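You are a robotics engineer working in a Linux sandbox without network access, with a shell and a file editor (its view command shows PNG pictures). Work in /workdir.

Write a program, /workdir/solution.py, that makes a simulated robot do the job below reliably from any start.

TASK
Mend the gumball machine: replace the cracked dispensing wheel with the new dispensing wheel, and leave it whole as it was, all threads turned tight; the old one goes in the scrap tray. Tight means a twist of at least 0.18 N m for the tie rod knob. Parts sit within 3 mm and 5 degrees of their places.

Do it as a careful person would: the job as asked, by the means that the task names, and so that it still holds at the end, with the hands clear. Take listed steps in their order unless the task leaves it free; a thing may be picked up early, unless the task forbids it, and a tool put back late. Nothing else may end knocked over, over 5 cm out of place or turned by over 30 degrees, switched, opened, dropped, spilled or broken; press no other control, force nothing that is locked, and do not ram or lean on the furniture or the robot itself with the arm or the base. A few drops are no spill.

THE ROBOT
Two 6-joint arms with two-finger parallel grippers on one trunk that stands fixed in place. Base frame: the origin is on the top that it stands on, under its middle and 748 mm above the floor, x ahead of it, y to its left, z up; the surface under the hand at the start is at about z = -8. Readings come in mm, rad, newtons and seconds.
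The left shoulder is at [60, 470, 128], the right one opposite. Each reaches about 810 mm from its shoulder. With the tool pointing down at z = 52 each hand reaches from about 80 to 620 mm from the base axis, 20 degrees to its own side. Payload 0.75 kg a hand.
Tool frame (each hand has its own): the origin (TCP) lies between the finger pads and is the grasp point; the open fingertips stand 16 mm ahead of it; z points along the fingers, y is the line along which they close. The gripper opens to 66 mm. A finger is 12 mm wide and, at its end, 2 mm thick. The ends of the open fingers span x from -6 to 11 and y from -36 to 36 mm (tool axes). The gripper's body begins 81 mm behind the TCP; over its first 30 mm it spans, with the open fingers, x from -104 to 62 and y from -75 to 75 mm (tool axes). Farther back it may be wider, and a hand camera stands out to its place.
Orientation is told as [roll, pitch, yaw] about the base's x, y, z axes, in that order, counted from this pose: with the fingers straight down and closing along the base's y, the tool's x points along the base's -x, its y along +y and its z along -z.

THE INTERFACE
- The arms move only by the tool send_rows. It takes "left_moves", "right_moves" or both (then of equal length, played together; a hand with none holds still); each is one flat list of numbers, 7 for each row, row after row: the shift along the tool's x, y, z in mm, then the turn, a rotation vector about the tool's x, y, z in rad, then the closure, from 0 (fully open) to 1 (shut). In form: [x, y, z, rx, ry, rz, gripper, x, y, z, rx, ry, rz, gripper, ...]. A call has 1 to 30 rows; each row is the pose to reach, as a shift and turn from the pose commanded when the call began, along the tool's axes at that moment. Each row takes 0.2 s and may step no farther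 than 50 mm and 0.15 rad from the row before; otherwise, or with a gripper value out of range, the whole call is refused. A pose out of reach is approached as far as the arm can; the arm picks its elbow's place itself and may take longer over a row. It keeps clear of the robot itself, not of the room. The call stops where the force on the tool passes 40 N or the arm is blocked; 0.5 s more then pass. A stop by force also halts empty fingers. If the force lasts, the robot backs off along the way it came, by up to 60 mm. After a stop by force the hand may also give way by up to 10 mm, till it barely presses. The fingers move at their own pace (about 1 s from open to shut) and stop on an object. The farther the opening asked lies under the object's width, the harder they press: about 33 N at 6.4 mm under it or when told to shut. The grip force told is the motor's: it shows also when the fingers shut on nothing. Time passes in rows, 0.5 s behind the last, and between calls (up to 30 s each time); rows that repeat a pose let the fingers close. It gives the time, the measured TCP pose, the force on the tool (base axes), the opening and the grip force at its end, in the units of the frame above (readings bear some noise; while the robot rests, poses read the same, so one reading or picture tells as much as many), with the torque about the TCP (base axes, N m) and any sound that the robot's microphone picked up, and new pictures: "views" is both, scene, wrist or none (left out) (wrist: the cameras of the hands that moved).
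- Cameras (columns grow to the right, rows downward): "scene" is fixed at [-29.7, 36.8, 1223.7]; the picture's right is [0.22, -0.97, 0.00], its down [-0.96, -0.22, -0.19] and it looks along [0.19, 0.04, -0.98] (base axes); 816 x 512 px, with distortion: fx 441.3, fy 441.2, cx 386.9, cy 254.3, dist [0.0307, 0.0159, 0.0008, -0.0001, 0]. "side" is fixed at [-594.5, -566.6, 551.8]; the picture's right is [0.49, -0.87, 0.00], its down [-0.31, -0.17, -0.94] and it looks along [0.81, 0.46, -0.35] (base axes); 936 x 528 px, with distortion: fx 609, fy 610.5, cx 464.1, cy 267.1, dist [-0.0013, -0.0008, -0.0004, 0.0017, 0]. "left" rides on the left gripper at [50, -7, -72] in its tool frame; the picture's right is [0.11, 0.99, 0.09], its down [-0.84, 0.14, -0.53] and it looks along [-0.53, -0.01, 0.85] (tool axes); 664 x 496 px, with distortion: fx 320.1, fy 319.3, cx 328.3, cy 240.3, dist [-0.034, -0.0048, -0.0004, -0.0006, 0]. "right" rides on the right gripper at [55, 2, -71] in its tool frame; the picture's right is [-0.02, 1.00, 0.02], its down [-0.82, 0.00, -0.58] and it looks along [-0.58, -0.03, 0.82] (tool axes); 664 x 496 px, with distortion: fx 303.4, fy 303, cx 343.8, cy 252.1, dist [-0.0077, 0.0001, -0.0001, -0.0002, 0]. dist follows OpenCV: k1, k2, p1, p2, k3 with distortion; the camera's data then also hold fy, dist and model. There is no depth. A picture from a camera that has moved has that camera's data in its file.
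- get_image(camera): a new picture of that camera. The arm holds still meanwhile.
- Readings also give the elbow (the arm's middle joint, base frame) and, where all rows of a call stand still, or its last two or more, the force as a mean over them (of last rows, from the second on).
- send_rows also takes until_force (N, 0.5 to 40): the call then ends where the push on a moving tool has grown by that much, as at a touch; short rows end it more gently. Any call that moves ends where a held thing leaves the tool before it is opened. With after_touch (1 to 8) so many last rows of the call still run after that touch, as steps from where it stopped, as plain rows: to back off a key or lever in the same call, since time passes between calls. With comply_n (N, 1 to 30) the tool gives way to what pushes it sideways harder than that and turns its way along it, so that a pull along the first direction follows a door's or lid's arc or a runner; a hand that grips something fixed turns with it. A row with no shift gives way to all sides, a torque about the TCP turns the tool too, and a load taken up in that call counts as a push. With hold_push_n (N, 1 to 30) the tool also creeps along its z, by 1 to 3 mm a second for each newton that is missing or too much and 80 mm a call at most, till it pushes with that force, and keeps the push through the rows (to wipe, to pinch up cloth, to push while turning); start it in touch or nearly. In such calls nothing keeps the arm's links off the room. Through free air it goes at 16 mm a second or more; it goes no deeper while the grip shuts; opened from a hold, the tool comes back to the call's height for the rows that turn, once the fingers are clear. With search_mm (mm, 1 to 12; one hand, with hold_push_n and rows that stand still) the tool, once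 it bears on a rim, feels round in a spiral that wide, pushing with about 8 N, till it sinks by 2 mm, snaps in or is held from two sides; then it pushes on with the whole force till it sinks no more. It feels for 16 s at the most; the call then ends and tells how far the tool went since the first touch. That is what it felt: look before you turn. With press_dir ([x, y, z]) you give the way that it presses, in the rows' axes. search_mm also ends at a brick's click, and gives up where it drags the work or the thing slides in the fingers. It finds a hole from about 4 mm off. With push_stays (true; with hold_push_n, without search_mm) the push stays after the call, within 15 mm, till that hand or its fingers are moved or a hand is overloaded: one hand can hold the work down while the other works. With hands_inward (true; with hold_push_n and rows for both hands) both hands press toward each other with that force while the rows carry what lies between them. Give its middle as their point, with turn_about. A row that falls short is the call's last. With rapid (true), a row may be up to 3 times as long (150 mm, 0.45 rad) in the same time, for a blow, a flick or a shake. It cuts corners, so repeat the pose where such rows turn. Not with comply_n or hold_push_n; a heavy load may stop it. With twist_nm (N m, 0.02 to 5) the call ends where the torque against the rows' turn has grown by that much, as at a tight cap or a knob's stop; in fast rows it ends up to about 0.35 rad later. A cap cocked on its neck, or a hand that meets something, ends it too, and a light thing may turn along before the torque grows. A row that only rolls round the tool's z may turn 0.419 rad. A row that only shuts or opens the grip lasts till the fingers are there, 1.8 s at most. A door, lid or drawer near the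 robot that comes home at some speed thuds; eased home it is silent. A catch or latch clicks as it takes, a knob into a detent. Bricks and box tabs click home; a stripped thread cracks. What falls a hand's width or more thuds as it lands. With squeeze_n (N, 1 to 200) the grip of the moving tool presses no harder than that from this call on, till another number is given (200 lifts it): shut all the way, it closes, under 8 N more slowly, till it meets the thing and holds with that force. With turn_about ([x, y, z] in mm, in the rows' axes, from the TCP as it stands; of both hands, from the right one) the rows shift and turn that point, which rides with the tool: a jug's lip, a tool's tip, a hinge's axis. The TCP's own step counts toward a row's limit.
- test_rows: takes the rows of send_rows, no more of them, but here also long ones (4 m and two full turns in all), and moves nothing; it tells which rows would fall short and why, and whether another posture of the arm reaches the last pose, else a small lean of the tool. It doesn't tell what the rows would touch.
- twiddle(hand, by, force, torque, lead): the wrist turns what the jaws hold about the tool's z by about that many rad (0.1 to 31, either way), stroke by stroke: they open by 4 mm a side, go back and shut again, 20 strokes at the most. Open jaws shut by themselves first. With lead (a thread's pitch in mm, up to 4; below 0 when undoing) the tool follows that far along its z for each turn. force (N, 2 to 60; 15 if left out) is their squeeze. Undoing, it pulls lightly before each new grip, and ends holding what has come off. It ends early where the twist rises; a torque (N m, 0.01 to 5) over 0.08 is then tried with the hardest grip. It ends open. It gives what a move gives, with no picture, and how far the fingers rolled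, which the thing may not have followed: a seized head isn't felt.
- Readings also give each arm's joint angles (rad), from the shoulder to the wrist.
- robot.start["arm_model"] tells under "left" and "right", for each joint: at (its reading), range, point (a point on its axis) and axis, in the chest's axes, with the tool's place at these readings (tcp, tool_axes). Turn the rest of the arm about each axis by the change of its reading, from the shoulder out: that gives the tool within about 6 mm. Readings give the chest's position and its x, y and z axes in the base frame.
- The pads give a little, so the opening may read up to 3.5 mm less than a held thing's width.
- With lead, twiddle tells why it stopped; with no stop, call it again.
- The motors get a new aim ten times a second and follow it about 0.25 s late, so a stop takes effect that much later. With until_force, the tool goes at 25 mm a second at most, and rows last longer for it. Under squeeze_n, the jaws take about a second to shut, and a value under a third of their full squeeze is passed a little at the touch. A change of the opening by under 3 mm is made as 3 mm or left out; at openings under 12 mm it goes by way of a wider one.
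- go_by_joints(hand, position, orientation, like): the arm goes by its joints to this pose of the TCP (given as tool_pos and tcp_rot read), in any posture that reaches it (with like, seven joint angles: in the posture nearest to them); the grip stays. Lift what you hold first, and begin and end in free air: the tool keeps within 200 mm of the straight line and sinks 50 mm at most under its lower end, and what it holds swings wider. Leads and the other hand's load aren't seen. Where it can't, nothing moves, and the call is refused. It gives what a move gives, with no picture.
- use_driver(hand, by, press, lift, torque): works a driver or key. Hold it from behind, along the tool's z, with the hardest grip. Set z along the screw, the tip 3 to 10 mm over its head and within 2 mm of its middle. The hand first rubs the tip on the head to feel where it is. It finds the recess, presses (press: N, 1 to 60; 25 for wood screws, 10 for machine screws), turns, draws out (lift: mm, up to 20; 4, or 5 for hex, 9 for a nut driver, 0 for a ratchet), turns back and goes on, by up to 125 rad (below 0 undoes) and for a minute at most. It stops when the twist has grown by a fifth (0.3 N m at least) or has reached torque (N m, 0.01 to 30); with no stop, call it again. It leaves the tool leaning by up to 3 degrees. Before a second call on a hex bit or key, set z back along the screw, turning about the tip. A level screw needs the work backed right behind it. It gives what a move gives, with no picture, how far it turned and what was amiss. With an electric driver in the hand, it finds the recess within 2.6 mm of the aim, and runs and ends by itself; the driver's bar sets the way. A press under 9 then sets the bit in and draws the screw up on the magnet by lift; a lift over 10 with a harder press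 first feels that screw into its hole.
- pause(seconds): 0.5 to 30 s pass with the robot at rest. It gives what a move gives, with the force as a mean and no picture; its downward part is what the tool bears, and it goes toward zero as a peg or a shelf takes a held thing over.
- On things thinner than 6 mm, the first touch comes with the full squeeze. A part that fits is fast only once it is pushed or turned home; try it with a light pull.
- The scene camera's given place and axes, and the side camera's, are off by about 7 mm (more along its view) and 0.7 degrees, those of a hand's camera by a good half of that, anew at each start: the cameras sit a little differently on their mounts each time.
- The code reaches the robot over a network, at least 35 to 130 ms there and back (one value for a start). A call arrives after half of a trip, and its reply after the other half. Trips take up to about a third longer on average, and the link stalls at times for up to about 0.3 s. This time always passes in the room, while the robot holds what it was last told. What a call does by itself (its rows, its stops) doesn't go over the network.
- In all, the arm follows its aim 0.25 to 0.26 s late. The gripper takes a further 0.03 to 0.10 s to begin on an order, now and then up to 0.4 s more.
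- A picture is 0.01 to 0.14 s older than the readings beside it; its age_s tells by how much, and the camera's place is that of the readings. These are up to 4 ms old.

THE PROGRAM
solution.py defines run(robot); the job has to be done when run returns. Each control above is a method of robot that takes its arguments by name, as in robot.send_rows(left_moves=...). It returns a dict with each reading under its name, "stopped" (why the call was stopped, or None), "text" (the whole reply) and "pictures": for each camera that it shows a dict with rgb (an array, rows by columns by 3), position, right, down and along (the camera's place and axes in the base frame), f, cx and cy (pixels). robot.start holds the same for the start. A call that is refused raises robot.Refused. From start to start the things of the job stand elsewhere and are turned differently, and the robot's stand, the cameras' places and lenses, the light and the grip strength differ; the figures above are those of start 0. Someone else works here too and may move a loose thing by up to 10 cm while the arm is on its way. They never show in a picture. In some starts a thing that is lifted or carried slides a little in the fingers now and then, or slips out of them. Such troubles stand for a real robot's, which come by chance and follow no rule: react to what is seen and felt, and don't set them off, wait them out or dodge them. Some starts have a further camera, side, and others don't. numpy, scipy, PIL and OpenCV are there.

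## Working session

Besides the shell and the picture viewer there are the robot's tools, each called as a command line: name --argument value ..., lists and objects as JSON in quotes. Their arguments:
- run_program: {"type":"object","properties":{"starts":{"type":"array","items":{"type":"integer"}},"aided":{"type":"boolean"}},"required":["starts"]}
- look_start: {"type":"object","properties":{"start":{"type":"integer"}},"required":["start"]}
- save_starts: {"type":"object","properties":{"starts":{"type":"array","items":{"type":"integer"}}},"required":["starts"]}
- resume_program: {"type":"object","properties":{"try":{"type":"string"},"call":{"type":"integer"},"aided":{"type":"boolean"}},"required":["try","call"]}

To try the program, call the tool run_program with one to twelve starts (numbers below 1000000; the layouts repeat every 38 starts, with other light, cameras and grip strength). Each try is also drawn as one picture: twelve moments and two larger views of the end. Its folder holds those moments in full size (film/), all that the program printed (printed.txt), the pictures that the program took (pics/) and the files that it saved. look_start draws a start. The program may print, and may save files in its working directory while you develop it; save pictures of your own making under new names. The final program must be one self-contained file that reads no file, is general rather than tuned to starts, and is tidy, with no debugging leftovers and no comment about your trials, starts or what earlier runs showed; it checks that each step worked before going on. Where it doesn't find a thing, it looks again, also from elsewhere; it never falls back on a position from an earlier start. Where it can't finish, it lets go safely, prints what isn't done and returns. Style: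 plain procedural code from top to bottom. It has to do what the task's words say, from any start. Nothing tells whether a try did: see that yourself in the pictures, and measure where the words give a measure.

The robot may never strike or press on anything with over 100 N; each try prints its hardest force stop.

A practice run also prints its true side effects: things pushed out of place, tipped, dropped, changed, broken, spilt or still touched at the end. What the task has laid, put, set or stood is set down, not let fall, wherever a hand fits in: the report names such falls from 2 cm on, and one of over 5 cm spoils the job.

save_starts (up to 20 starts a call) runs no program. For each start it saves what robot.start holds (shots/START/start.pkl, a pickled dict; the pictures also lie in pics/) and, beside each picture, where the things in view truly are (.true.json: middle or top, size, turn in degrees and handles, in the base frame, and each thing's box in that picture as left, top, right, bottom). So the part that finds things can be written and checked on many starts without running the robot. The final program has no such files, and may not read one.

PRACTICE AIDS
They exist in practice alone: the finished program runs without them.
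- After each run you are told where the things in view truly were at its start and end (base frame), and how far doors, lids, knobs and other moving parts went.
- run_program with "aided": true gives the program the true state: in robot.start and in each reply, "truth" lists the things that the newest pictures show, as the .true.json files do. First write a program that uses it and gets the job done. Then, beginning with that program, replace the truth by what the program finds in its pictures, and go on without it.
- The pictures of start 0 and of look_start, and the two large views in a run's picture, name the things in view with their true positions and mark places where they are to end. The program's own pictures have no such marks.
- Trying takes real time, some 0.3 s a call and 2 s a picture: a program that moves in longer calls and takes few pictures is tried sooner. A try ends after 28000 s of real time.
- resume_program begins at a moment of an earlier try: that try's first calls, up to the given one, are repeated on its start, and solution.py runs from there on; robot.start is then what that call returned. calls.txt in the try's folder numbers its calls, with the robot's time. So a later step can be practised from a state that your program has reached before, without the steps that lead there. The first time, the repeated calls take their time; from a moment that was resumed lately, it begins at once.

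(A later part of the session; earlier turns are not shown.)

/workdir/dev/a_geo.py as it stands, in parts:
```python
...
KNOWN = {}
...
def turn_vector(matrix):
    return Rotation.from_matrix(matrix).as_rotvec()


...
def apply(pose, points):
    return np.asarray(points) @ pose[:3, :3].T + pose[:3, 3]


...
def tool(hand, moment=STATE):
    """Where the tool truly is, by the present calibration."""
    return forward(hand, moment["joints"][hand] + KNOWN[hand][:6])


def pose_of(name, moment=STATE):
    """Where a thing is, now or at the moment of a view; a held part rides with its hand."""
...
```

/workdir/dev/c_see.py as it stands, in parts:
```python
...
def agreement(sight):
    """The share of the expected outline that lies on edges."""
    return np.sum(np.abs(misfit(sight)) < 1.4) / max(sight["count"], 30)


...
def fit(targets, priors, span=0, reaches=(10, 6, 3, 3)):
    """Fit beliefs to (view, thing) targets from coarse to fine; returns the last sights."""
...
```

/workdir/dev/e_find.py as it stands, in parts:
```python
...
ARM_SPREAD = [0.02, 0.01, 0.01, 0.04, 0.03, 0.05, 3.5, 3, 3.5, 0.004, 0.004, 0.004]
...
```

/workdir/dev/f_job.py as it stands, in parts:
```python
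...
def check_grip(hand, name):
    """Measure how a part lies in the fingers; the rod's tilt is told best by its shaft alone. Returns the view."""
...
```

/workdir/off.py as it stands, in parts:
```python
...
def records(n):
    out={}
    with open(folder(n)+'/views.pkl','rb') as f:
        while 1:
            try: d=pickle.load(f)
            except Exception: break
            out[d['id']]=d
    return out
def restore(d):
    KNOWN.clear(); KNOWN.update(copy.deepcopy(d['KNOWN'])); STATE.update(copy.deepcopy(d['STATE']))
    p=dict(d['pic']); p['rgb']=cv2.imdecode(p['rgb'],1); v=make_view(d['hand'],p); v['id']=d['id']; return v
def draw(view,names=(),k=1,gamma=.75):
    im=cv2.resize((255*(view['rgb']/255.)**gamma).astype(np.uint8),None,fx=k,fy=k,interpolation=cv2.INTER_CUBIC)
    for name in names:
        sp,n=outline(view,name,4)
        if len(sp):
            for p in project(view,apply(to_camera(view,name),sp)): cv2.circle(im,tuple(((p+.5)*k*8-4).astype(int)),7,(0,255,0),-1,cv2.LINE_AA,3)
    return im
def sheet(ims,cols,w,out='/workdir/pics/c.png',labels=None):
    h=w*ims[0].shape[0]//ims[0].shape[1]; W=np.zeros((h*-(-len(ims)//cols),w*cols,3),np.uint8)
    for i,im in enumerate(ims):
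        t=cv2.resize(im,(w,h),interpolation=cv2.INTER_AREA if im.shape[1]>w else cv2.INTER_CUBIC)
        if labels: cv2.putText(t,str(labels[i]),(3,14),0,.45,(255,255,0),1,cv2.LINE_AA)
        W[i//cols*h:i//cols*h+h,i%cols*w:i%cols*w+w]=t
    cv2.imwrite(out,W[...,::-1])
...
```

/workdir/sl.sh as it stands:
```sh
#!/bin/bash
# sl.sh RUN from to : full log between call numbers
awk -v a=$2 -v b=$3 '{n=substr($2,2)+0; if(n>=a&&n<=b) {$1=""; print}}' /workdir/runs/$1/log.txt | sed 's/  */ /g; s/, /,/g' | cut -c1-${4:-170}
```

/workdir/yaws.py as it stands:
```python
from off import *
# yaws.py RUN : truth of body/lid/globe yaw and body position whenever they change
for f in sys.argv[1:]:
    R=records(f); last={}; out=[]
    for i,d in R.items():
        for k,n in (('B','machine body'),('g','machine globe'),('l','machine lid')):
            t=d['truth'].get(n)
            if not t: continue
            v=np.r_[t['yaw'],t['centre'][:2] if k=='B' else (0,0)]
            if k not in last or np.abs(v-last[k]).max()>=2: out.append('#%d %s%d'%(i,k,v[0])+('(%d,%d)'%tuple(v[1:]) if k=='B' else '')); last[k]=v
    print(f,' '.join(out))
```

View /workdir/pics/c.png

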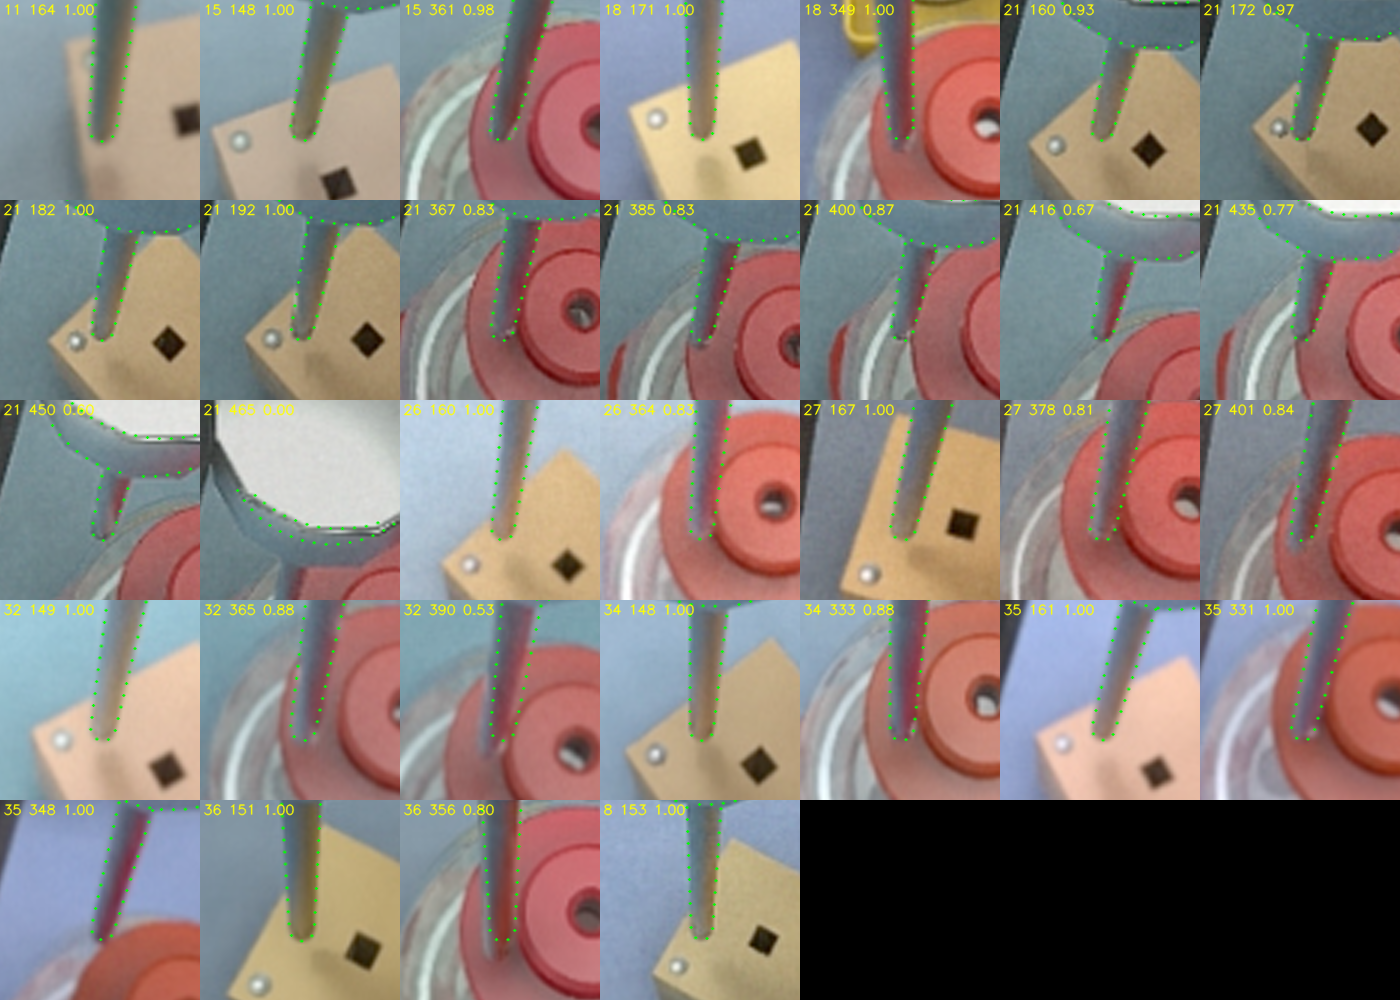

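```bash
cd /workdir && cat > t5.py <<'EOF'
from off import *
import off
for f in sorted(glob.glob('runs/02[013]_*')):
    R=records(f[5:]); out=[]
    for i,d in R.items():
        for n,(h,_) in d['STATE']['held'].items():
            if h!=d['hand'] or n=='rod': continue
            v=restore(d); off.shoot=lambda h:v; a=np.linalg.inv(tool(h))@pose_of(n); check_grip(h,n); b=np.linalg.inv(tool(h))@pose_of(n)
            c=b@np.linalg.inv(a); sh=apply(c,[4,0,10])-[4,0,10]; r=np.degrees(turn_vector(c[:3,:3]))
            if np.abs(sh).max()>2.5 or np.abs(r).max()>3: out.append('%s#%d %s %s'%(n[:3],i,sh.round(1),r.round(0)))
    print(f[5:],'; '.join(out))
EOF
python3 t5.py
```

```text
020_start14 new#307 [-0.7  1.   0.8] [-1. -0. -4.]
020_start17 
020_start20 
020_start23 glo#366 [ 0.  -0.1 -0. ] [-1. -3.  0.]
020_start3 
020_start31 lid#396 [ 0.6 -0.1  2.8] [ 0. -2. -0.]
020_start5 
020_start6 
021_start23 
021_start3 
021_start31 
021_start6 
023_start11 lid#199 [-4.8  0.3  2.2] [-0. -2.  0.]
023_start15 
023_start18 
023_start21 
023_start26 
023_start27 
023_start32 glo#211 [3.8 0.8 8.9] [ 0.  0. -0.]; glo#309 [3.2 1.6 3.1] [-0. -1.  0.]
023_start34 
023_start35 
023_start36 old#241 [ 0.5 -0.5  3.2] [ 0. -0.  0.]; new#269 [1.5 0.6 5.9] [-0. -1. -0.]
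023_start37 
023_start8 
```

```bash
cd /workdir && ./sl.sh 023_start11 181 200 230; echo; ./sl.sh 023_start36 356 380 200; python3 yaws.py 023_start27 023_start36
```

```text
 #181 . l n8 P[214.2 309.3 170.1] h-1.88 l1.10 F[-0.8,-0.1,-2.8] T[0.04,0.03,0.1] gap 49.0 gf 0
 #182 locate(rod v182 20 0.35) -> sight(0.90 n230) [200.4 263.8 145.0 | 1.6 2.1 -20.0 | 0.949 1.00 1.00] ERR [ 0.8 -8.1 -6. ] yaw 96.0 tilt 3
 #182 into_stand -> sight(0.90 n230)
 #182 find_free_spot(left lid)
 #182 travel(left P[212.9 259.8 330. ] h-0.94 l0.12)
 #183 . l n30 P[214.8 263.4 318.9] h-0.78 l0.18 F[-1.1,2.3,-4.0] T[-0.02,-0.02,0.04] gap 66.0 gf 0
 #184 . l n3 P[214. 259.1 329.1] h-0.94 l0.11 F[-0.9,2.0,-4.4] T[-0.07,0.01,0.05] gap 66.0 gf 0
 #185 find_free_spot -> [300. 140. -5.99]
 #185 transfer(left lid [300. 140. -5.99])
 #185 take(left lid)
 #185 travel(left P[192.6 -8.1 272.3] h-1.30 l0.45)
 #186 . l n13 P[192.4 -8.9 263.9] h-1.31 l0.43 F[3.2,-7.9,2.2] T[0.07,0.0,0.04] gap 58.0 gf 0
 #187 recognize(lid v187 ) -> sight(1.00 n68) [207.2 -41.6 203.3 | 0.0 0.0 -3.6 | 0.949 1.00 1.00] ERR [ 4.2 -5.6 -3.4] yaw -93.0 tilt 0
 #187 settle(left P[202.5 -24.5 243.4] h-1.30 l0.45 2.00)
 #188 . l n4 P[199.5 -25. 245.3] h-1.31 l0.45 F[0.2,-0.1,2.6] T[0.1,-0.02,0.07] gap 58.0 gf 0
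 #189 . l n1 P[203.4 -24.5 242.4] h-1.30 l0.45 F[0.1,0.4,0.5] T[-0.01,-0.04,-0.07] gap 58.0 gf 0
 #189 settle(left P[207. -40.9 237.4] h-1.30 l0.45 1.10 5.00)
 #190 . l n4 P[207.8 -39.9 241.4] h-1.29 l0.46 F[-1.9,7.8,-0.6] T[-0.02,0.05,-0.07] gap 58.0 gf 0
 #191 . l n1 P[207.8 -40.2 241.3] h-1.30 l0.46 F[-1.5,5.3,5.4] T[-0.01,0.25,0.05] gap 58.0 gf 0
 #192 . l n1 P[207.5 -40.7 241.3] h-1.30 l0.46 F[-0.6,6.5,9.0] T[0.04,0.28,-0.01] gap 57.8 gf 0
 #193 . l n1 P[207.4 -41. 241.2] h-1.30 l0.46 F[-1.9,9.1,11.2] T[-0.06,0.2,-0.14] gap 58.0 gf 0
 #194 . l n1 P[207.5 -41.4 241.1] h-1.30 l0.46 F[-0.5,3.7,14.5] T[0.03,0.34,-0.19] gap 58.0 gf 0
 #195 . l n1 P[207.5 -41.3 241.1] h-1.30 l0.46 F[-1.0,6.5,17.3] T[-0.13,0.51,-0.1] gap 58.0 gf 0
 #196 . l n1 P[205.3 -43.2 241.5] h-1.31 l0.47 F[-0.2,3.5,15.0] T[-0.04,0.05,0.06] gap 35.4 gf 32
 #196 lift(left lid)
 #197 . l n4 P[205. -43.1 242. ] h-1.31 l0.42 F[-2.7,5.9,-2.6] T[-0.08,0.05,0.03] gap 35.4 gf 32
 #197 put(left lid 8)
 #197 travel(left P[205.3 -43.2 264.1] h-1.31 l0.47)
 #198 . l n4 P[207.3 -46.8 258.7] h-1.31 l0.45 F[3.1,-7.9,2.6] T[0.05,0.04,0.07] gap 35.4 gf 32
 #199 locate(lid v199 20 0.35 ) -> sight(0.90 n128) [211.2 -50.2 220.5 | -0.5 -0.7 -3.6 | 0.949 1.00 1.00] ERR [ 4. -7.1 -3.2] yaw -88.0 tilt 1
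 #199 settle(left P[203.8 -38.4 256.1] h-1.31 l0.44 0.80 5.00 [12.58 2.56 36.36])
 #200 . l n2 P[204.8 -37.8 255.7] h-1.31 l0.44 F[2.5,-8.8,2.3] T[0.08,0.02,0.01] gap 35.4 gf 32

 #356 locate(rod v356 20 0.35 ) -> sight(0.83 n198) [194.2 -23.9 389.4 | 1.8 0.5 -2.3 | 0.963 1.00 1.00] ERR [ 0.6 0.4 -1.8] yaw 146.0 tilt 1
 #356 locate(rod v356 0 0.35 ) -> sight(0.57 n47) [194.2 -23.9 389.4 | 1.1 0.5 -2.3 | 0.963 1.00 1.00] ERR [ 0.5 -0.4 -1.8] yaw 146.0 tilt 1
 #357 watch_machine(right 4) -> sight(0.86 n43) [168.9 -29.2 -5.3 | 0.0 0.0 -2.3 | 0.963 1.00 1.00]
 #357 locate(lid v356 14 0.30) -> sight(0.98 n46) [170.1 -27.9 208.0 | -0.2 0.1 -2.2 | 0.963 1.00 1.00] ERR [1.1 0.2 0.5] yaw -97.0 tilt 0
 #357 settle(left P[170.6 -18.1 379.9] h-1.62 l1.12 0.80 5.00 [-120.69 1.32 69.35])
 #358 . l n5 P[169. -20.4 374.4] h-1.63 l1.11 F[2.1,-3.9,2.8] T[0.03,0.0,-0.08] gap 29.0 gf 33
 #359 . l n2 P[169.8 -18.6 378.5] h-1.61 l1.11 F[0.8,0.2,-2.4] T[0.06,-0.01,-0.08] gap 29.0 gf 33
 #359 lower(left P[170.6 -18.1 252. ] h-1.62 l1.12 )
 #360 . l n2 P[170.6 -17.2 375.9] h-1.62 l1.12 F[1.7,-3.8,1.5] T[0.0,0.02,0.04] gap 29.0 gf 34
 #361 . l n2 P[171. -17.9 372.1] h-1.61 l1.12 F[1.6,-4.0,3.6] T[0.11,0.05,-0.06] gap 29.0 gf 32
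 #362 . l n2 P[169.4 -18.7 368. ] h-1.62 l1.12 F[-0.8,-0.3,1.4] T[0.09,-0.02,0.01] gap 29.0 gf 33
 #363 . l n2 P[170.2 -19. 362.9] h-1.62 l1.12 F[0.4,-5.3,2.1] T[0.03,0.18,-0.04] gap 29.0 gf 33
 #364 . l n8 P[170.2 -17.7 335. ] h-1.62 l1.13 F[1.0,-3.6,2.0] T[0.04,0.1,-0.03] gap 29.0 gf 33
 #365 . l n8 P[170.7 -18.2 306.1] h-1.61 l1.13 F[0.7,-0.5,1.0] T[0.07,0.04,-0.04] gap 29.0 gf 33
 #366 . l n8 P[170.5 -18.3 275.8] h-1.61 l1.12 F[-0.1,-0.6,2.2] T[0.02,0.02,0.0] gap 29.0 gf 32
 #367 . l n3 P[170.5 -18.9 266.9] h-1.62 l1.12 F[0.4,-0.2,2.0] T[0.07,0.05,-0.07] gap 29.0 gf 33
 #368 . l n2 P[169.9 -19.1 260.6] h-1.62 l1.12 F[-0.5,-0.3,2.2] T[0.06,0.03,-0.04] gap 29.0 gf 33
 #369 . l n2 P[170.7 -19. 255.2] h-1.61 l1.12 F[1.4,-1.3,2.0] T[-0.01,0.05,-0.08] gap 29.0 gf 34
 #370 . l n2 P[169.3 -19. 250.8] h-1.62 l1.11 F[-0.3,-0.5,1.8] T[0.02,-0.01,0.06] gap 28.8 gf 33 !! ['stops so far: 1,the hardest at 40 N','stopped in row 2 (left hand): the force on the tool passed i
 #370 lower -> -1.26
 #371 . l n1 P[170.3 -19.2 251.2] h-1.61 l1.12 F[0.1,-1.2,-1.0] T[-0.02,0.01,-0.09] gap 51.0 gf 0 !! ['stops so far: 1,the hardest at 40 N']
 #372 . l n8 P[170.8 15.6 286.3] h-1.62 l1.12 F[2.2,-4.3,0.5] T[-0.02,-0.07,0.03] gap 51.0 gf 0 !! ['stops so far: 1,the hardest at 40 N']
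 #372 into_machine -> True
 #372 screw_in(right)
 #372 sight_machine(right)
 #372 travel(left P[ 97.2 298.9 330. ] h-1.36 l0.12)
 #373 . l n30 P[119.4 212.1 316.8] h-0.42 l0.43 F[0.9,-0.5,-4.1] T[-0.05,0.01,0.06] gap 65.9 gf 0 !! ['stops so far: 1,the hardest at 40 N']
 #374 . l n14 P[ 96.6 300.2 331.6] h-1.36 l0.13 F[-0.3,0.5,-3.0] T[-0.07,0.03,0.08] gap 65.9 gf 0 !! ['stops so far: 1,the hardest at 40 N']
 #375 watch_machine(left) -> sight(0.90 n52) [168.1 -29.0 -5.3 | 0.0 0.0 -2.0 | 0.963 1.00 1.00]
 #375 travel(right P[ 149.3 -162.9 193.2] h1.33 l0.60)
 #376 . r n12 P[ 147.9 -165.3 188.7] h1.33 l0.58 F[-0.6,0.8,2.2] T[-0.07,0.04,-0.03] gap 65.9 gf 0 !! ['stops so far: 1,the hardest at 40 N']
 #377 locate(machine v377 20) -> sight(0.95 n94) [168.1 -27.9 -5.2 | 0.0 0.0 -2.2 | 0.963 1.00 1.00]
 #377 travel(right P[155. -81.4 273.8] h1.33 l0.00)
 #378 . r n8 P[155.7 -83.1 270.8] h1.33 l0.01 F[-1.4,-5.4,-2.5] T[0.04,0.05,0.06] gap 50.0 gf 0 !! ['stops so far: 1,the hardest at 40 N']
 #378 settle(right P[168.1 -27.9 261.8] h1.33 l0.00 2.00)
 #379 . r n8 P[169.3 -26.7 259.9] h1.33 l0.01 F[-1.2,-6.9,-3.6] T[0.04,0.04,0.08] gap 50.0 gf 0 !! ['stops so far: 1,the hardest at 40 N']
 #379 grip_knob(right 8.00 -2.20)
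 #380 . r n6 P[169.5 -25.4 261.1] h-2.78 l0.01 F[-0.3,-5.4,-3.3] T[-0.04,0.04,-0.05] gap 50.0 gf 0 !! ['stops so far: 1,the hardest at 40 N']
023_start27 #2 B-76(171,15) #2 g-76 #2 l-76 #99 B-77(169,16) #99 l-78 #104 g-78 #111 B-80(167,18) #111 g-80 #111 l-80 #139 B-80(167,20) #139 g-83 #139 l-91 #145 B-47(164,22) #145 g-50 #145 l-57 #202 l-59 #220 l-88 #250 g-63 #330 g-50 #353 l-70 #401 g-52 #444 B-49(164,25) #444 g-54 #444 l-72 #467 B-53(160,25) #467 g-57 #467 l-75 #479 B-57(157,29) #479 g-61 #479 l-79 #487 B-80(151,47) #487 g-84 #487 l-102 #524 B-87(144,53) #524 g-91 #524 l-110
023_start36 #2 B-92(164,-30) #2 g-92 #2 l-92 #179 l-80 #201 g-121 #212 g-124 #302 g-127 #311 g-98 #336 l-97 #375 B-92(162,-28) #421 B-93(164,-29) #421 g-100
```

```bash
cd /workdir && ./sl.sh 023_start27 124 147 190 | grep -v "settle("; echo; ./sl.sh 023_start27 462 490 160 | grep -v "settle("
```

```text
 #124 . l n1 P[171.3 21.8 231.9] h2.75 l0.01 F[2.2,-7.0,3.3] T[0.01,0.05,0.06] gap 41.3 gf 0
 #125 . l n1 P[169.9 21.4 231.3] h2.75 l0.01 F[2.6,-8.8,1.0] T[0.06,-0.02,0.02] gap 41.3 gf 0
 #126 . l n1 P[169.8 22.2 231.9] h2.75 l0.01 F[-0.2,-1.5,0.0] T[-0.02,-0.05,0.0] gap 41.3 gf 0
 #127 . l n1 P[167.1 20.7 232.1] h2.75 l0.01 F[1.0,-3.3,-0.3] T[0.02,0.04,-0.01] gap 25.4 gf 33
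 #128 . l n12 P[168.2 21.2 234.9] h0.86 l0.01 F[1.6,-4.9,0.6] T[-0.19,-0.08,-0.02] gap 25.4 gf 33
 #129 . l n1 P[167.8 22.3 235. ] h0.86 l0.01 F[1.0,-5.7,1.3] T[0.06,0.02,-0.01] gap 41.3 gf 0
 #129 grip_knob(left 7.88 2.20)
 #130 . l n11 P[168.2 22.6 234.7] h2.77 l0.00 F[-0.8,0.0,-1.5] T[-0.1,-0.06,0.04] gap 41.3 gf 0
 #131 watch_machine(right) -> sight(0.78 n45) [171.0 22.4 -4.2 | 0.0 0.0 9.3 | 0.852 1.00 1.00]
 #132 . l n1 P[169.4 21. 235. ] h2.74 l0.00 F[-0.2,-0.3,-1.3] T[0.02,0.05,0.06] gap 41.3 gf 0
 #133 . l n1 P[172. 22.7 234.8] h2.75 l0.00 F[0.3,1.7,-3.1] T[-0.04,-0.02,-0.05] gap 41.3 gf 0
 #134 . l n1 P[172.5 21.8 234.3] h2.75 l0.00 F[1.0,-5.8,2.5] T[0.05,0.0,0.07] gap 41.3 gf 0
 #135 . l n1 P[172.3 21.5 233.4] h2.75 l0.00 F[0.4,-8.0,3.3] T[0.02,-0.02,0.07] gap 25.4 gf 33
 #136 . l n12 P[169.8 21.7 237.6] h0.84 l0.00 F[-0.8,0.9,-2.0] T[-0.21,-0.05,-0.03] gap 25.0 gf 34
 #137 . l n1 P[171. 22. 237.3] h0.86 l0.00 F[0.3,-4.8,1.8] T[0.08,-0.01,-0.05] gap 42.1 gf 0
 #137 grip_knob(left 8 2.20)
 #138 . l n11 P[172. 22.9 237.8] h2.77 l0.00 F[-0.4,0.8,-0.7] T[-0.03,-0.04,0.04] gap 42.1 gf 0
 #139 watch_machine(right) -> sight(0.78 n45) [171.4 24.7 -4.2 | 0.0 0.0 9.9 | 0.852 1.00 1.00]
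 #140 . l n1 P[171.9 23.9 232.7] h2.74 l0.00 F[1.0,-8.2,3.0] T[0.03,-0.02,0.04] gap 42.1 gf 0
 #141 . l n1 P[171.5 24.9 234.8] h2.75 l0.00 F[0.2,-2.0,-1.0] T[0.08,0.03,-0.05] gap 42.1 gf 0
 #142 . l n1 P[171.4 25.3 235.1] h2.75 l0.00 F[0.2,-2.9,0.7] T[0.09,-0.03,-0.05] gap 42.1 gf 0
 #143 . l n1 P[169. 23. 234.8] h2.75 l0.01 F[-0.2,-6.6,0.7] T[0.0,0.06,0.06] gap 25.4 gf 33
 #144 . l n12 P[169.5 27.2 235.1] h0.84 l0.01 F[-1.4,2.3,-0.7] T[-0.05,0.02,-0.42] gap 25.4 gf 33
 #144 rod_is_free(left)
 #145 locate(lid v145 20 0.30) -> sight(0.88 n83) [165.9 24.0 185.8 | 0.0 0.0 9.9 | 0.852 1.00 1.00] ERR [-2.1 -2. 0.7] yaw -57.0 tilt 0
 #146 . l n3 P[170.2 25.9 245.1] h0.86 l0.00 F[-1.5,5.1,-4.4] T[-0.04,0.04,-0.06] gap 25.4 gf 33
 #147 locate(lid v147 20 0.30) -> sight(0.91 n80) [166.4 22.4 185.6 | 0.0 0.0 9.9 | 0.852 1.00 1.00] ERR [-1.6 -1.6 0.6] yaw -57.0 tilt 0

 #462 . l n1 P[167.4 31.2 230. ] h0.86 l0.01 F[0.0,-3.1,-0.9] T[0.04,-0.01,0.07] gap 41.3 gf 0
 #463 . l n1 P[168.1 30.6 230.1] h0.86 l0.01 F[1.3,-3.2,-0.2] T[0.08,-0.03,-0.02] gap 25.4 gf 33
 #464 . l n15 P[158.9 29.4 229.8] h2.74 l0.01 F[-2.8,-1.5,-0.1] T[0.11,-0.01,0.08] gap 25.4 gf 33
 #465 . l n1 P[163. 29.8 229.9] h2.74 l0.00 F[-0.3,-2.8,0.1] T[0.07,0.07,0.04] gap 41.3 gf 0
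 #465 grip_knob(left 3.62 -2.20)
 #466 . l n12 P[163.4 30.1 229.9] h0.85 l0.00 F[0.5,0.2,-1.0] T[-0.04,0.01,-0.05] gap 41.3 gf 0
 #467 watch_machine(right) -> sight(1.00 n44) [163.0 31.0 -4.5 | 0.0 0.0 38.0 | 0.852 1.00 1.00]
 #468 . l n1 P[163.8 30. 229.9] h0.85 l0.00 F[-0.3,-0.6,-0.6] T[0.08,-0.05,-0.04] gap 25.4 gf 33
 #469 . l n15 P[158.3 28.9 229.5] h2.74 l0.01 F[-3.6,-2.6,2.7] T[0.25,-0.15,0.07] gap 25.4 gf 33
 #470 . l n1 P[164. 29.1 229.2] h2.74 l0.01 F[-0.3,-1.9,1.5] T[0.03,0.07,0.07] gap 41.3 gf 0
 #470 grip_knob(left 2.75 -2.20)
 #471 . l n12 P[164.1 29.2 228.3] h0.85 l0.00 F[-0.2,-5.0,1.6] T[0.08,0.02,0.0] gap 41.3 gf 0
 #472 watch_machine(right) -> sight(1.00 n44) [163.0 31.0 -4.5 | 0.0 0.0 38.0 | 0.852 1.00 1.00]
 #473 . l n1 P[163.1 31.2 228.2] h0.87 l0.00 F[0.8,-7.3,2.1] T[-0.06,-0.06,-0.07] gap 41.3 gf 0
 #474 . l n1 P[163.6 31.5 228.2] h0.87 l0.00 F[0.4,-2.3,0.9] T[0.04,-0.03,-0.04] gap 41.3 gf 0
 #475 . l n1 P[164.1 31.2 228.4] h0.88 l0.00 F[1.1,-2.3,-0.2] T[0.05,-0.08,-0.01] gap 25.4 gf 33
 #476 . l n30 P[156.3 31.8 228.1] h2.76 l0.01 F[-3.4,-1.2,0.4] T[0.17,-0.12,0.08] gap 25.4 gf 33
 #477 . l n1 P[162.5 31.9 228. ] h2.77 l0.00 F[0.5,-3.9,2.1] T[0.09,0.05,0.06] gap 41.3 gf 0
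 #477 grip_knob(left 1.87 -2.20)
 #478 . l n11 P[163.2 31.3 226.9] h0.84 l0.00 F[1.8,-6.1,1.6] T[0.04,0.06,0.01] gap 41.3 gf 0
 #479 watch_machine(right) -> sight(1.00 n44) [160.6 34.0 -4.5 | 0.0 0.0 33.4 | 0.852 1.00 1.00]
 #480 . l n1 P[162. 35.3 228. ] h0.87 l0.00 F[1.8,-7.8,2.3] T[-0.05,0.04,-0.02] gap 41.3 gf 0
 #481 . l n1 P[161.2 35.1 229.7] h0.87 l0.01 F[-1.3,5.8,-2.8] T[-0.08,0.04,-0.01] gap 41.3 gf 0
 #482 . l n1 P[161.3 34.5 230.6] h0.87 l0.01 F[0.4,-3.5,1.8] T[0.06,0.0,0.03] gap 41.3 gf 0
 #483 . l n1 P[162.5 34.9 230.5] h0.87 l0.01 F[0.0,0.2,0.3] T[-0.07,-0.16,0.03] gap 25.4 gf 32
 #484 . l n30 P[153.1 35.2 231.7] h-1.80 l0.01 F[0.0,0.6,0.1] T[-0.2,-0.26,-0.06] gap 25.4 gf 33 !! ['stopped in row 19 (left hand): the torque grew by the amou
 #485 . l n1 P[153.5 35.6 231.7] h-1.79 l0.01 F[0.2,1.3,-0.8] T[0.09,0.07,-0.05] gap 41.3 gf 0
 #485 tighten(left)
 #485 grip_knob(left 0 -1.20)
 #486 . l n5 P[161.8 37.4 231.4] h-0.15 l0.01 F[1.4,-0.5,0.3] T[0.0,-0.04,-0.07] gap 41.7 gf 1
 #487 watch_machine(right) -> sight(0.78 n45) [155.5 51.0 -4.5 | 0.0 0.0 10.0 | 0.852 1.00 1.00]
 #488 . l n4 P[156.6 35.6 231.4] h-1.39 l0.01 F[1.3,-2.0,1.9] T[0.08,0.0,0.03] gap 41.3 gf 0
 #489 . l n4 P[144.7 88.5 240.6] h-1.40 l0.01 F[0.0,-6.5,2.0] T[0.08,-0.03,0.07] gap 41.3 gf 0
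 #489 sight_machine(left)
 #490 watch_machine(right) -> sight(0.77 n44) [155.5 51.0 -4.5 | 0.0 0.0 9.7 | 0.852 1.00 1.00]
 #490 travel(left P[136.7 197.6 170.3] h-1.35 l0.60)
```

```bash
cd /workdir && grep "locate\|CAL\|recog" runs/023_start37/log.txt | head -34 | sed 's/  */ /g' | cut -c1-190; python3 off.py 023_start37 3 520 127:lid,fingers 140:lid,rod,fingers 137:machine 30:whole_machine 2:fingers 4:fingers
```

```text
 9.5 #5 recognize(whole machine v5) -> sight(0.94 n69) [162.5 -36.8 -3.1 | -0.1 1.2 7.1 | 0.940 1.00 1.00]
 12.0 #7 locate(whole machine v7 20) -> sight(0.93 n73) [163.4 -34.3 -3.7 | 0.0 1.2 6.8 | 0.939 1.00 1.00]
 12.0 #8 recognize(whole machine v8) -> sight(0.87 n93) [177.4 -49.9 -1.4 | -0.9 0.1 5.7 | 0.904 1.00 1.00]
 12.0 #9 locate(whole machine v9 20) -> sight(0.85 n94) [177.4 -50.0 -1.5 | -1.0 0.1 5.8 | 0.904 1.00 1.00]
 15.3 #11 locate(whole machine v11 28) -> sight(0.97 n127) [173.8 -30.3 -2.0 | 0.3 0.4 6.6 | 0.925 1.00 1.00]
 17.3 #13 locate(whole machine v13 28) -> sight(0.90 n125) [174.9 -32.8 -2.5 | 0.1 0.1 6.8 | 0.927 1.00 1.00]
 20.6 #15 locate(whole machine v15 28) -> sight(0.87 n127) [172.7 -30.1 -5.7 | 0.9 0.5 6.7 | 0.929 1.00 1.00]
 23.9 #17 locate(whole machine v17 28) -> sight(0.95 n138) [180.4 -33.3 -4.4 | 0.3 0.2 7.8 | 0.939 1.00 1.00]
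 26.8 #19 locate(whole machine v19 28) -> sight(0.98 n150) [178.9 -32.7 -3.4 | -0.0 0.2 7.2 | 0.941 1.00 1.00]
 30.0 #21 locate(whole machine v21 28) -> sight(0.99 n125) [180.3 -32.8 -2.8 | -0.0 -0.2 7.2 | 0.940 1.00 1.00]
 35.4 #24 locate(whole machine v24 28) -> sight(0.87 n173) [182.0 -30.9 -3.2 | 0.4 0.0 6.4 | 0.940 1.00 1.00]
 37.2 #26 locate(whole machine v26 28) -> sight(0.83 n169) [182.5 -31.6 -4.4 | 0.4 0.1 7.0 | 0.942 1.00 1.00]
 41.0 #28 locate(whole machine v28 28) -> sight(0.91 n140) [186.5 -34.9 -5.1 | -0.4 0.5 7.1 | 0.939 1.00 1.00]
 44.0 #30 locate(whole machine v30 28) -> sight(0.65 n130) [186.3 -28.2 -0.7 | -0.7 -0.0 7.9 | 0.938 1.00 1.00]
 47.0 #32 locate(whole machine v32 28) -> sight(0.94 n136) [182.5 -28.6 -3.2 | -0.2 -0.6 6.7 | 0.933 1.00 1.00]
 50.2 #34 locate(whole machine v34 28) -> sight(0.91 n160) [182.3 -31.4 -5.4 | 0.1 -0.2 6.7 | 0.931 1.00 1.00]
 52.9 #35 CAL left [ 5.31 -2.95 14.3 30.03 -7.12 -4.6 2.95 -0.44 1.64 0.27 -5.32 1.74]
 52.9 #35 CAL right [ 7.45 5.46 -16.24 -11.69 -7.37 3.67 -0.04 -2.33 0.52 -9.77 1.02 -18.42]
 52.9 #35 CAL machine [182.0 -29.3 -5.5 | 0.0 0.0 7.2 | 0.934 1.00 1.00] lid [182.0 -29.3 200.4 | 0.0 0.0 7.2 | 0.934 1.00 1.00] ERR [ 6. 6.7 -3.6] yaw -83.0 tilt 0
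 52.9 #36 recognize(tray v36) -> sight(1.00 n72) [180.0 -292.1 -5.5 | 0.0 0.0 -18.9 | 0.880 0.90 0.99] ERR [10. 20.9 -3.8] yaw -109.0 tilt 0
 56.4 #38 locate(tray v38 20) -> sight(0.99 n78) [181.4 -297.5 -5.5 | 0.0 0.0 -19.2 | 0.935 0.84 0.99] ERR [11.4 15.5 -2.7] yaw -109.0 tilt 0
 58.8 #40 recognize(new wheel v40) -> None [0.0 0.0 -5.5 | 0.0 0.0 0.0 | 0.934 1.00 1.00] ERR [-33. 299. -1.2] yaw 47.0 tilt 0
 62.1 #42 recognize(new wheel v42) -> sight(0.95 n80) [35.7 -291.9 -5.0 | 0.0 0.0 46.4 | 0.934 1.00 1.00] ERR [ 2.7 7.1 -0.7] yaw 47.0 tilt 0
 62.1 #43 locate(new wheel v43 20) -> sight(0.96 n80) [35.6 -291.8 -4.5 | 0.0 0.0 46.3 | 0.934 1.00 1.00] ERR [ 2.6 7.2 -0.2] yaw 47.0 tilt 0
 62.1 #44 recognize(stand v44) -> sight(0.96 n78) [226.2 293.4 -5.5 | 0.0 0.0 -4.5 | 0.944 1.00 1.00]
 66.2 #46 locate(stand v46 20) -> sight(0.99 n68) [226.9 293.3 -5.5 | 0.0 0.0 -4.7 | 0.943 1.00 1.00]
 72.7 #50 locate(stand v48,v50 28 0.60) -> sight(1.00 n115) [225.6 295.6 -5.6 | 0.0 0.0 -4.5 | 0.941 1.00 0.99]
 79.6 #54 locate(machine v54 20) -> sight(0.77 n130) [183.1 -28.2 -5.1 | 0.0 0.0 6.7 | 0.934 1.00 1.00]
 190.8 #127 locate(lid v127 20 0.30) -> sight(0.31 n83) [172.6 -25.2 196.7 | 0.0 0.0 3.9 | 0.934 1.00 1.00] ERR [-0.4 5.8 -8.3] yaw -86.0 tilt 0
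 192.1 #129 locate(lid v129 20 0.30) -> sight(0.45 n77) [174.3 -24.4 196.3 | 0.0 0.0 3.9 | 0.934 1.00 1.00] ERR [ 0.3 5.6 -7.6] yaw -86.0 tilt 0
 204.7 #137 locate(machine v137 20) -> sight(0.92 n106) [178.6 -24.3 -5.3 | 0.0 0.0 3.7 | 0.934 1.00 1.00]
 213.8 #140 locate(lid v140 20 0.35) -> sight(0.93 n59) [181.2 -24.0 200.6 | 0.0 0.0 3.7 | 0.934 1.00 1.00] ERR [ 7.2 6. -3.3] yaw -86.0 tilt 0
 213.8 #140 locate(rod v140 20 0.35) -> None [181.2 -24.0 253.5 | 0.0 0.0 3.7 | 0.934 1.00 1.00] ERR [ 8.2 8. -9.4] yaw 65.0 tilt 4
 223.0 #144 locate(machine v144 20) -> sight(0.95 n104) [178.0 -24.8 -5.6 | 0.0 0.0 3.8 | 0.934 1.00 1.00]
```

View /workdir/pics/c.png

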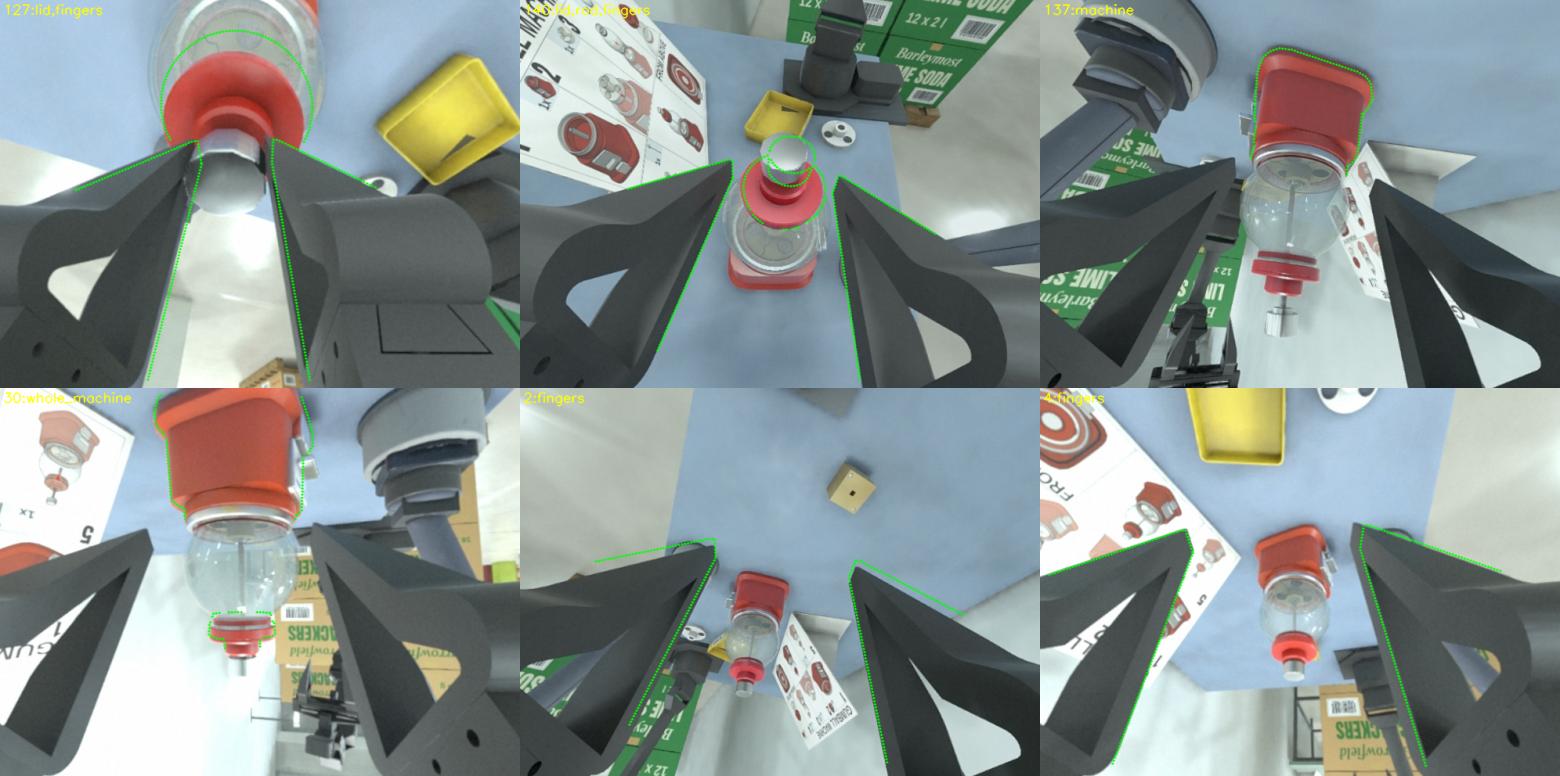

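```bash
cd /workdir && cat > calset.py <<'EOF'
from off import *
S={}
for f in sorted(glob.glob('runs/0[2-9][0-9]_*')):
    try: R=records(f[5:])
    except Exception: continue
    if not R or min(R)>5: continue
    S[f[5:]]={i:d for i,d in R.items() if 'table' not in d['STATE']}
pickle.dump(S,open('/tmp/calset.pkl','wb')); print(len(S))
EOF
python3 calset.py; cat > t6.py <<'EOF'
from off import *
S=pickle.load(open('/tmp/calset.pkl','rb')); ims=[];lab=[]
for run,R in S.items():
    if run.startswith('021'): continue
    for i in list(R)[:2]:
        v=restore(R[i]); h=v['hand']; KNOWN[h]=np.zeros(12)
        s=fit([(v,'fingers')],{h:(np.zeros(12),ARM_SPREAD)},30,(20,10,5,3))[0]
        a=agreement(s)
        if a<.93: print(run,h,'%.2f'%a,(KNOWN[h]*U)[6:]); ims.append(draw(v,['fingers'],2)); lab.append(run+h)
sheet(ims,2,780,labels=lab)
EOF
python3 t6.py
```

```text
24
020_start14 left 0.91 [ 1.39  1.85 -2.4  -4.9   1.24  4.9 ]
020_start14 right 0.90 [ 4.29  0.15 -3.32  5.79  1.72  0.09]
020_start17 right 0.89 [-3.46  0.6   1.33  0.96  3.49  1.08]
020_start20 left 0.90 [ 2.09  0.56 -1.85 -1.91  1.28 -5.5 ]
020_start20 right 0.92 [-3.5  -2.31 -1.5   5.13 -1.83  2.98]
020_start23 left 0.88 [ 1.91 -2.27 -0.83 -0.3   1.16 -0.05]
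020_start23 right 0.89 [ 1.86 -1.17 -1.3   1.37  1.41 -0.41]
020_start3 right 0.91 [-0.39 -7.74  5.46  0.58  0.17  3.86]
020_start31 left 0.89 [ 1.13 -0.39 -5.01 -4.41  2.31  0.94]
020_start31 right 0.91 [-2.68 -0.11  0.29 -0.9  -3.56  2.19]
020_start5 right 0.89 [-2.15  0.13 -2.98 -0.89 -1.99  6.62]
020_start6 left 0.90 [ 0.85  1.54  0.92  3.71  1.22 -5.56]
023_start11 left 0.90 [-1.52  3.71  5.16  0.84 -0.03 15.92]
023_start11 right 0.92 [-3.47  2.92 -1.31 -1.76 -1.24  0.64]
023_start15 left 0.80 [ 3.46 -2.35 -1.36 -2.23  6.52 -3.83]
023_start15 right 0.86 [-1.18  0.25 -0.3  -2.74  3.04  2.3 ]
023_start18 left 0.88 [ 0.12 -0.56 -1.04 -5.66 -1.14  1.19]
023_start18 right 0.85 [ 0.26  2.04 -0.95 -0.93 -3.64  1.3 ]
023_start21 left 0.91 [ 4.76  1.43  2.02 -3.13  3.28  2.88]
023_start21 right 0.92 [-6.97  0.98  5.77 -5.74  2.19  2.55]
023_start26 left 0.92 [ 3.   -1.07 -2.35 -0.34 -1.2  -4.44]
023_start26 right 0.92 [ 1.76  0.52  0.78 -4.65 -1.62  6.08]
023_start27 left 0.90 [-1.78 -3.79  2.44 -2.99 -3.8   5.66]
023_start27 right 0.87 [ 4.25 -3.7  -0.9   0.86 -0.01  4.89]
023_start32 left 0.91 [-3.42 -0.1   0.01  1.54 -2.08 -2.24]
023_start32 right 0.88 [-0.68 -4.06  1.99 -3.76  1.66  4.96]
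023_start34 right 0.90 [-1.11 -1.77  8.78  0.9   0.35  3.7 ]
023_start35 left 0.92 [-0.   -1.72 -0.8  -4.16 -5.66  7.43]
023_start36 left 0.88 [-0.65  2.45  2.05 -1.22  0.85 -0.72]
023_start36 right 0.86 [-0.28 -2.16 -1.46  6.74  3.86 -0.51]
023_start37 right 0.90 [  0.04  -1.9    0.93  -4.93  -1.89 -16.06]
023_start8 left 0.73 [ 5.56  1.41  8.13 -0.8   1.26  7.98]
023_start8 right 0.87 [ 1.72  1.55  1.14 -6.6  -2.47  7.35]
```

View /workdir/pics/c.png

```text
read_image /workdir/pics/c.png failed: ret.returncode=1, ret.stderr=b'convert: the picture is 1560x9894 pixels; each side may be at most 4096\n'
```

```bash
cd /workdir && cat > t6.py <<'EOF'
from off import *
S=pickle.load(open('/tmp/calset.pkl','rb')); ims=[];lab=[]
for run,k in (('023_start37',1),('023_start11',0),('023_start8',0),('023_start15',0)):
    R=S[run]; i=list(R)[k]
    v=restore(R[i]); h=v['hand']; KNOWN[h]=np.zeros(12)
    s=fit([(v,'fingers')],{h:(np.zeros(12),ARM_SPREAD)},30,(20,10,5,3))[0]
    ims.append(draw(v,['fingers'],2,.5)[250:]); lab.append(run+h)
sheet(ims,2,780,labels=lab)
EOF
python3 t6.py
```

```text
(no output)
```

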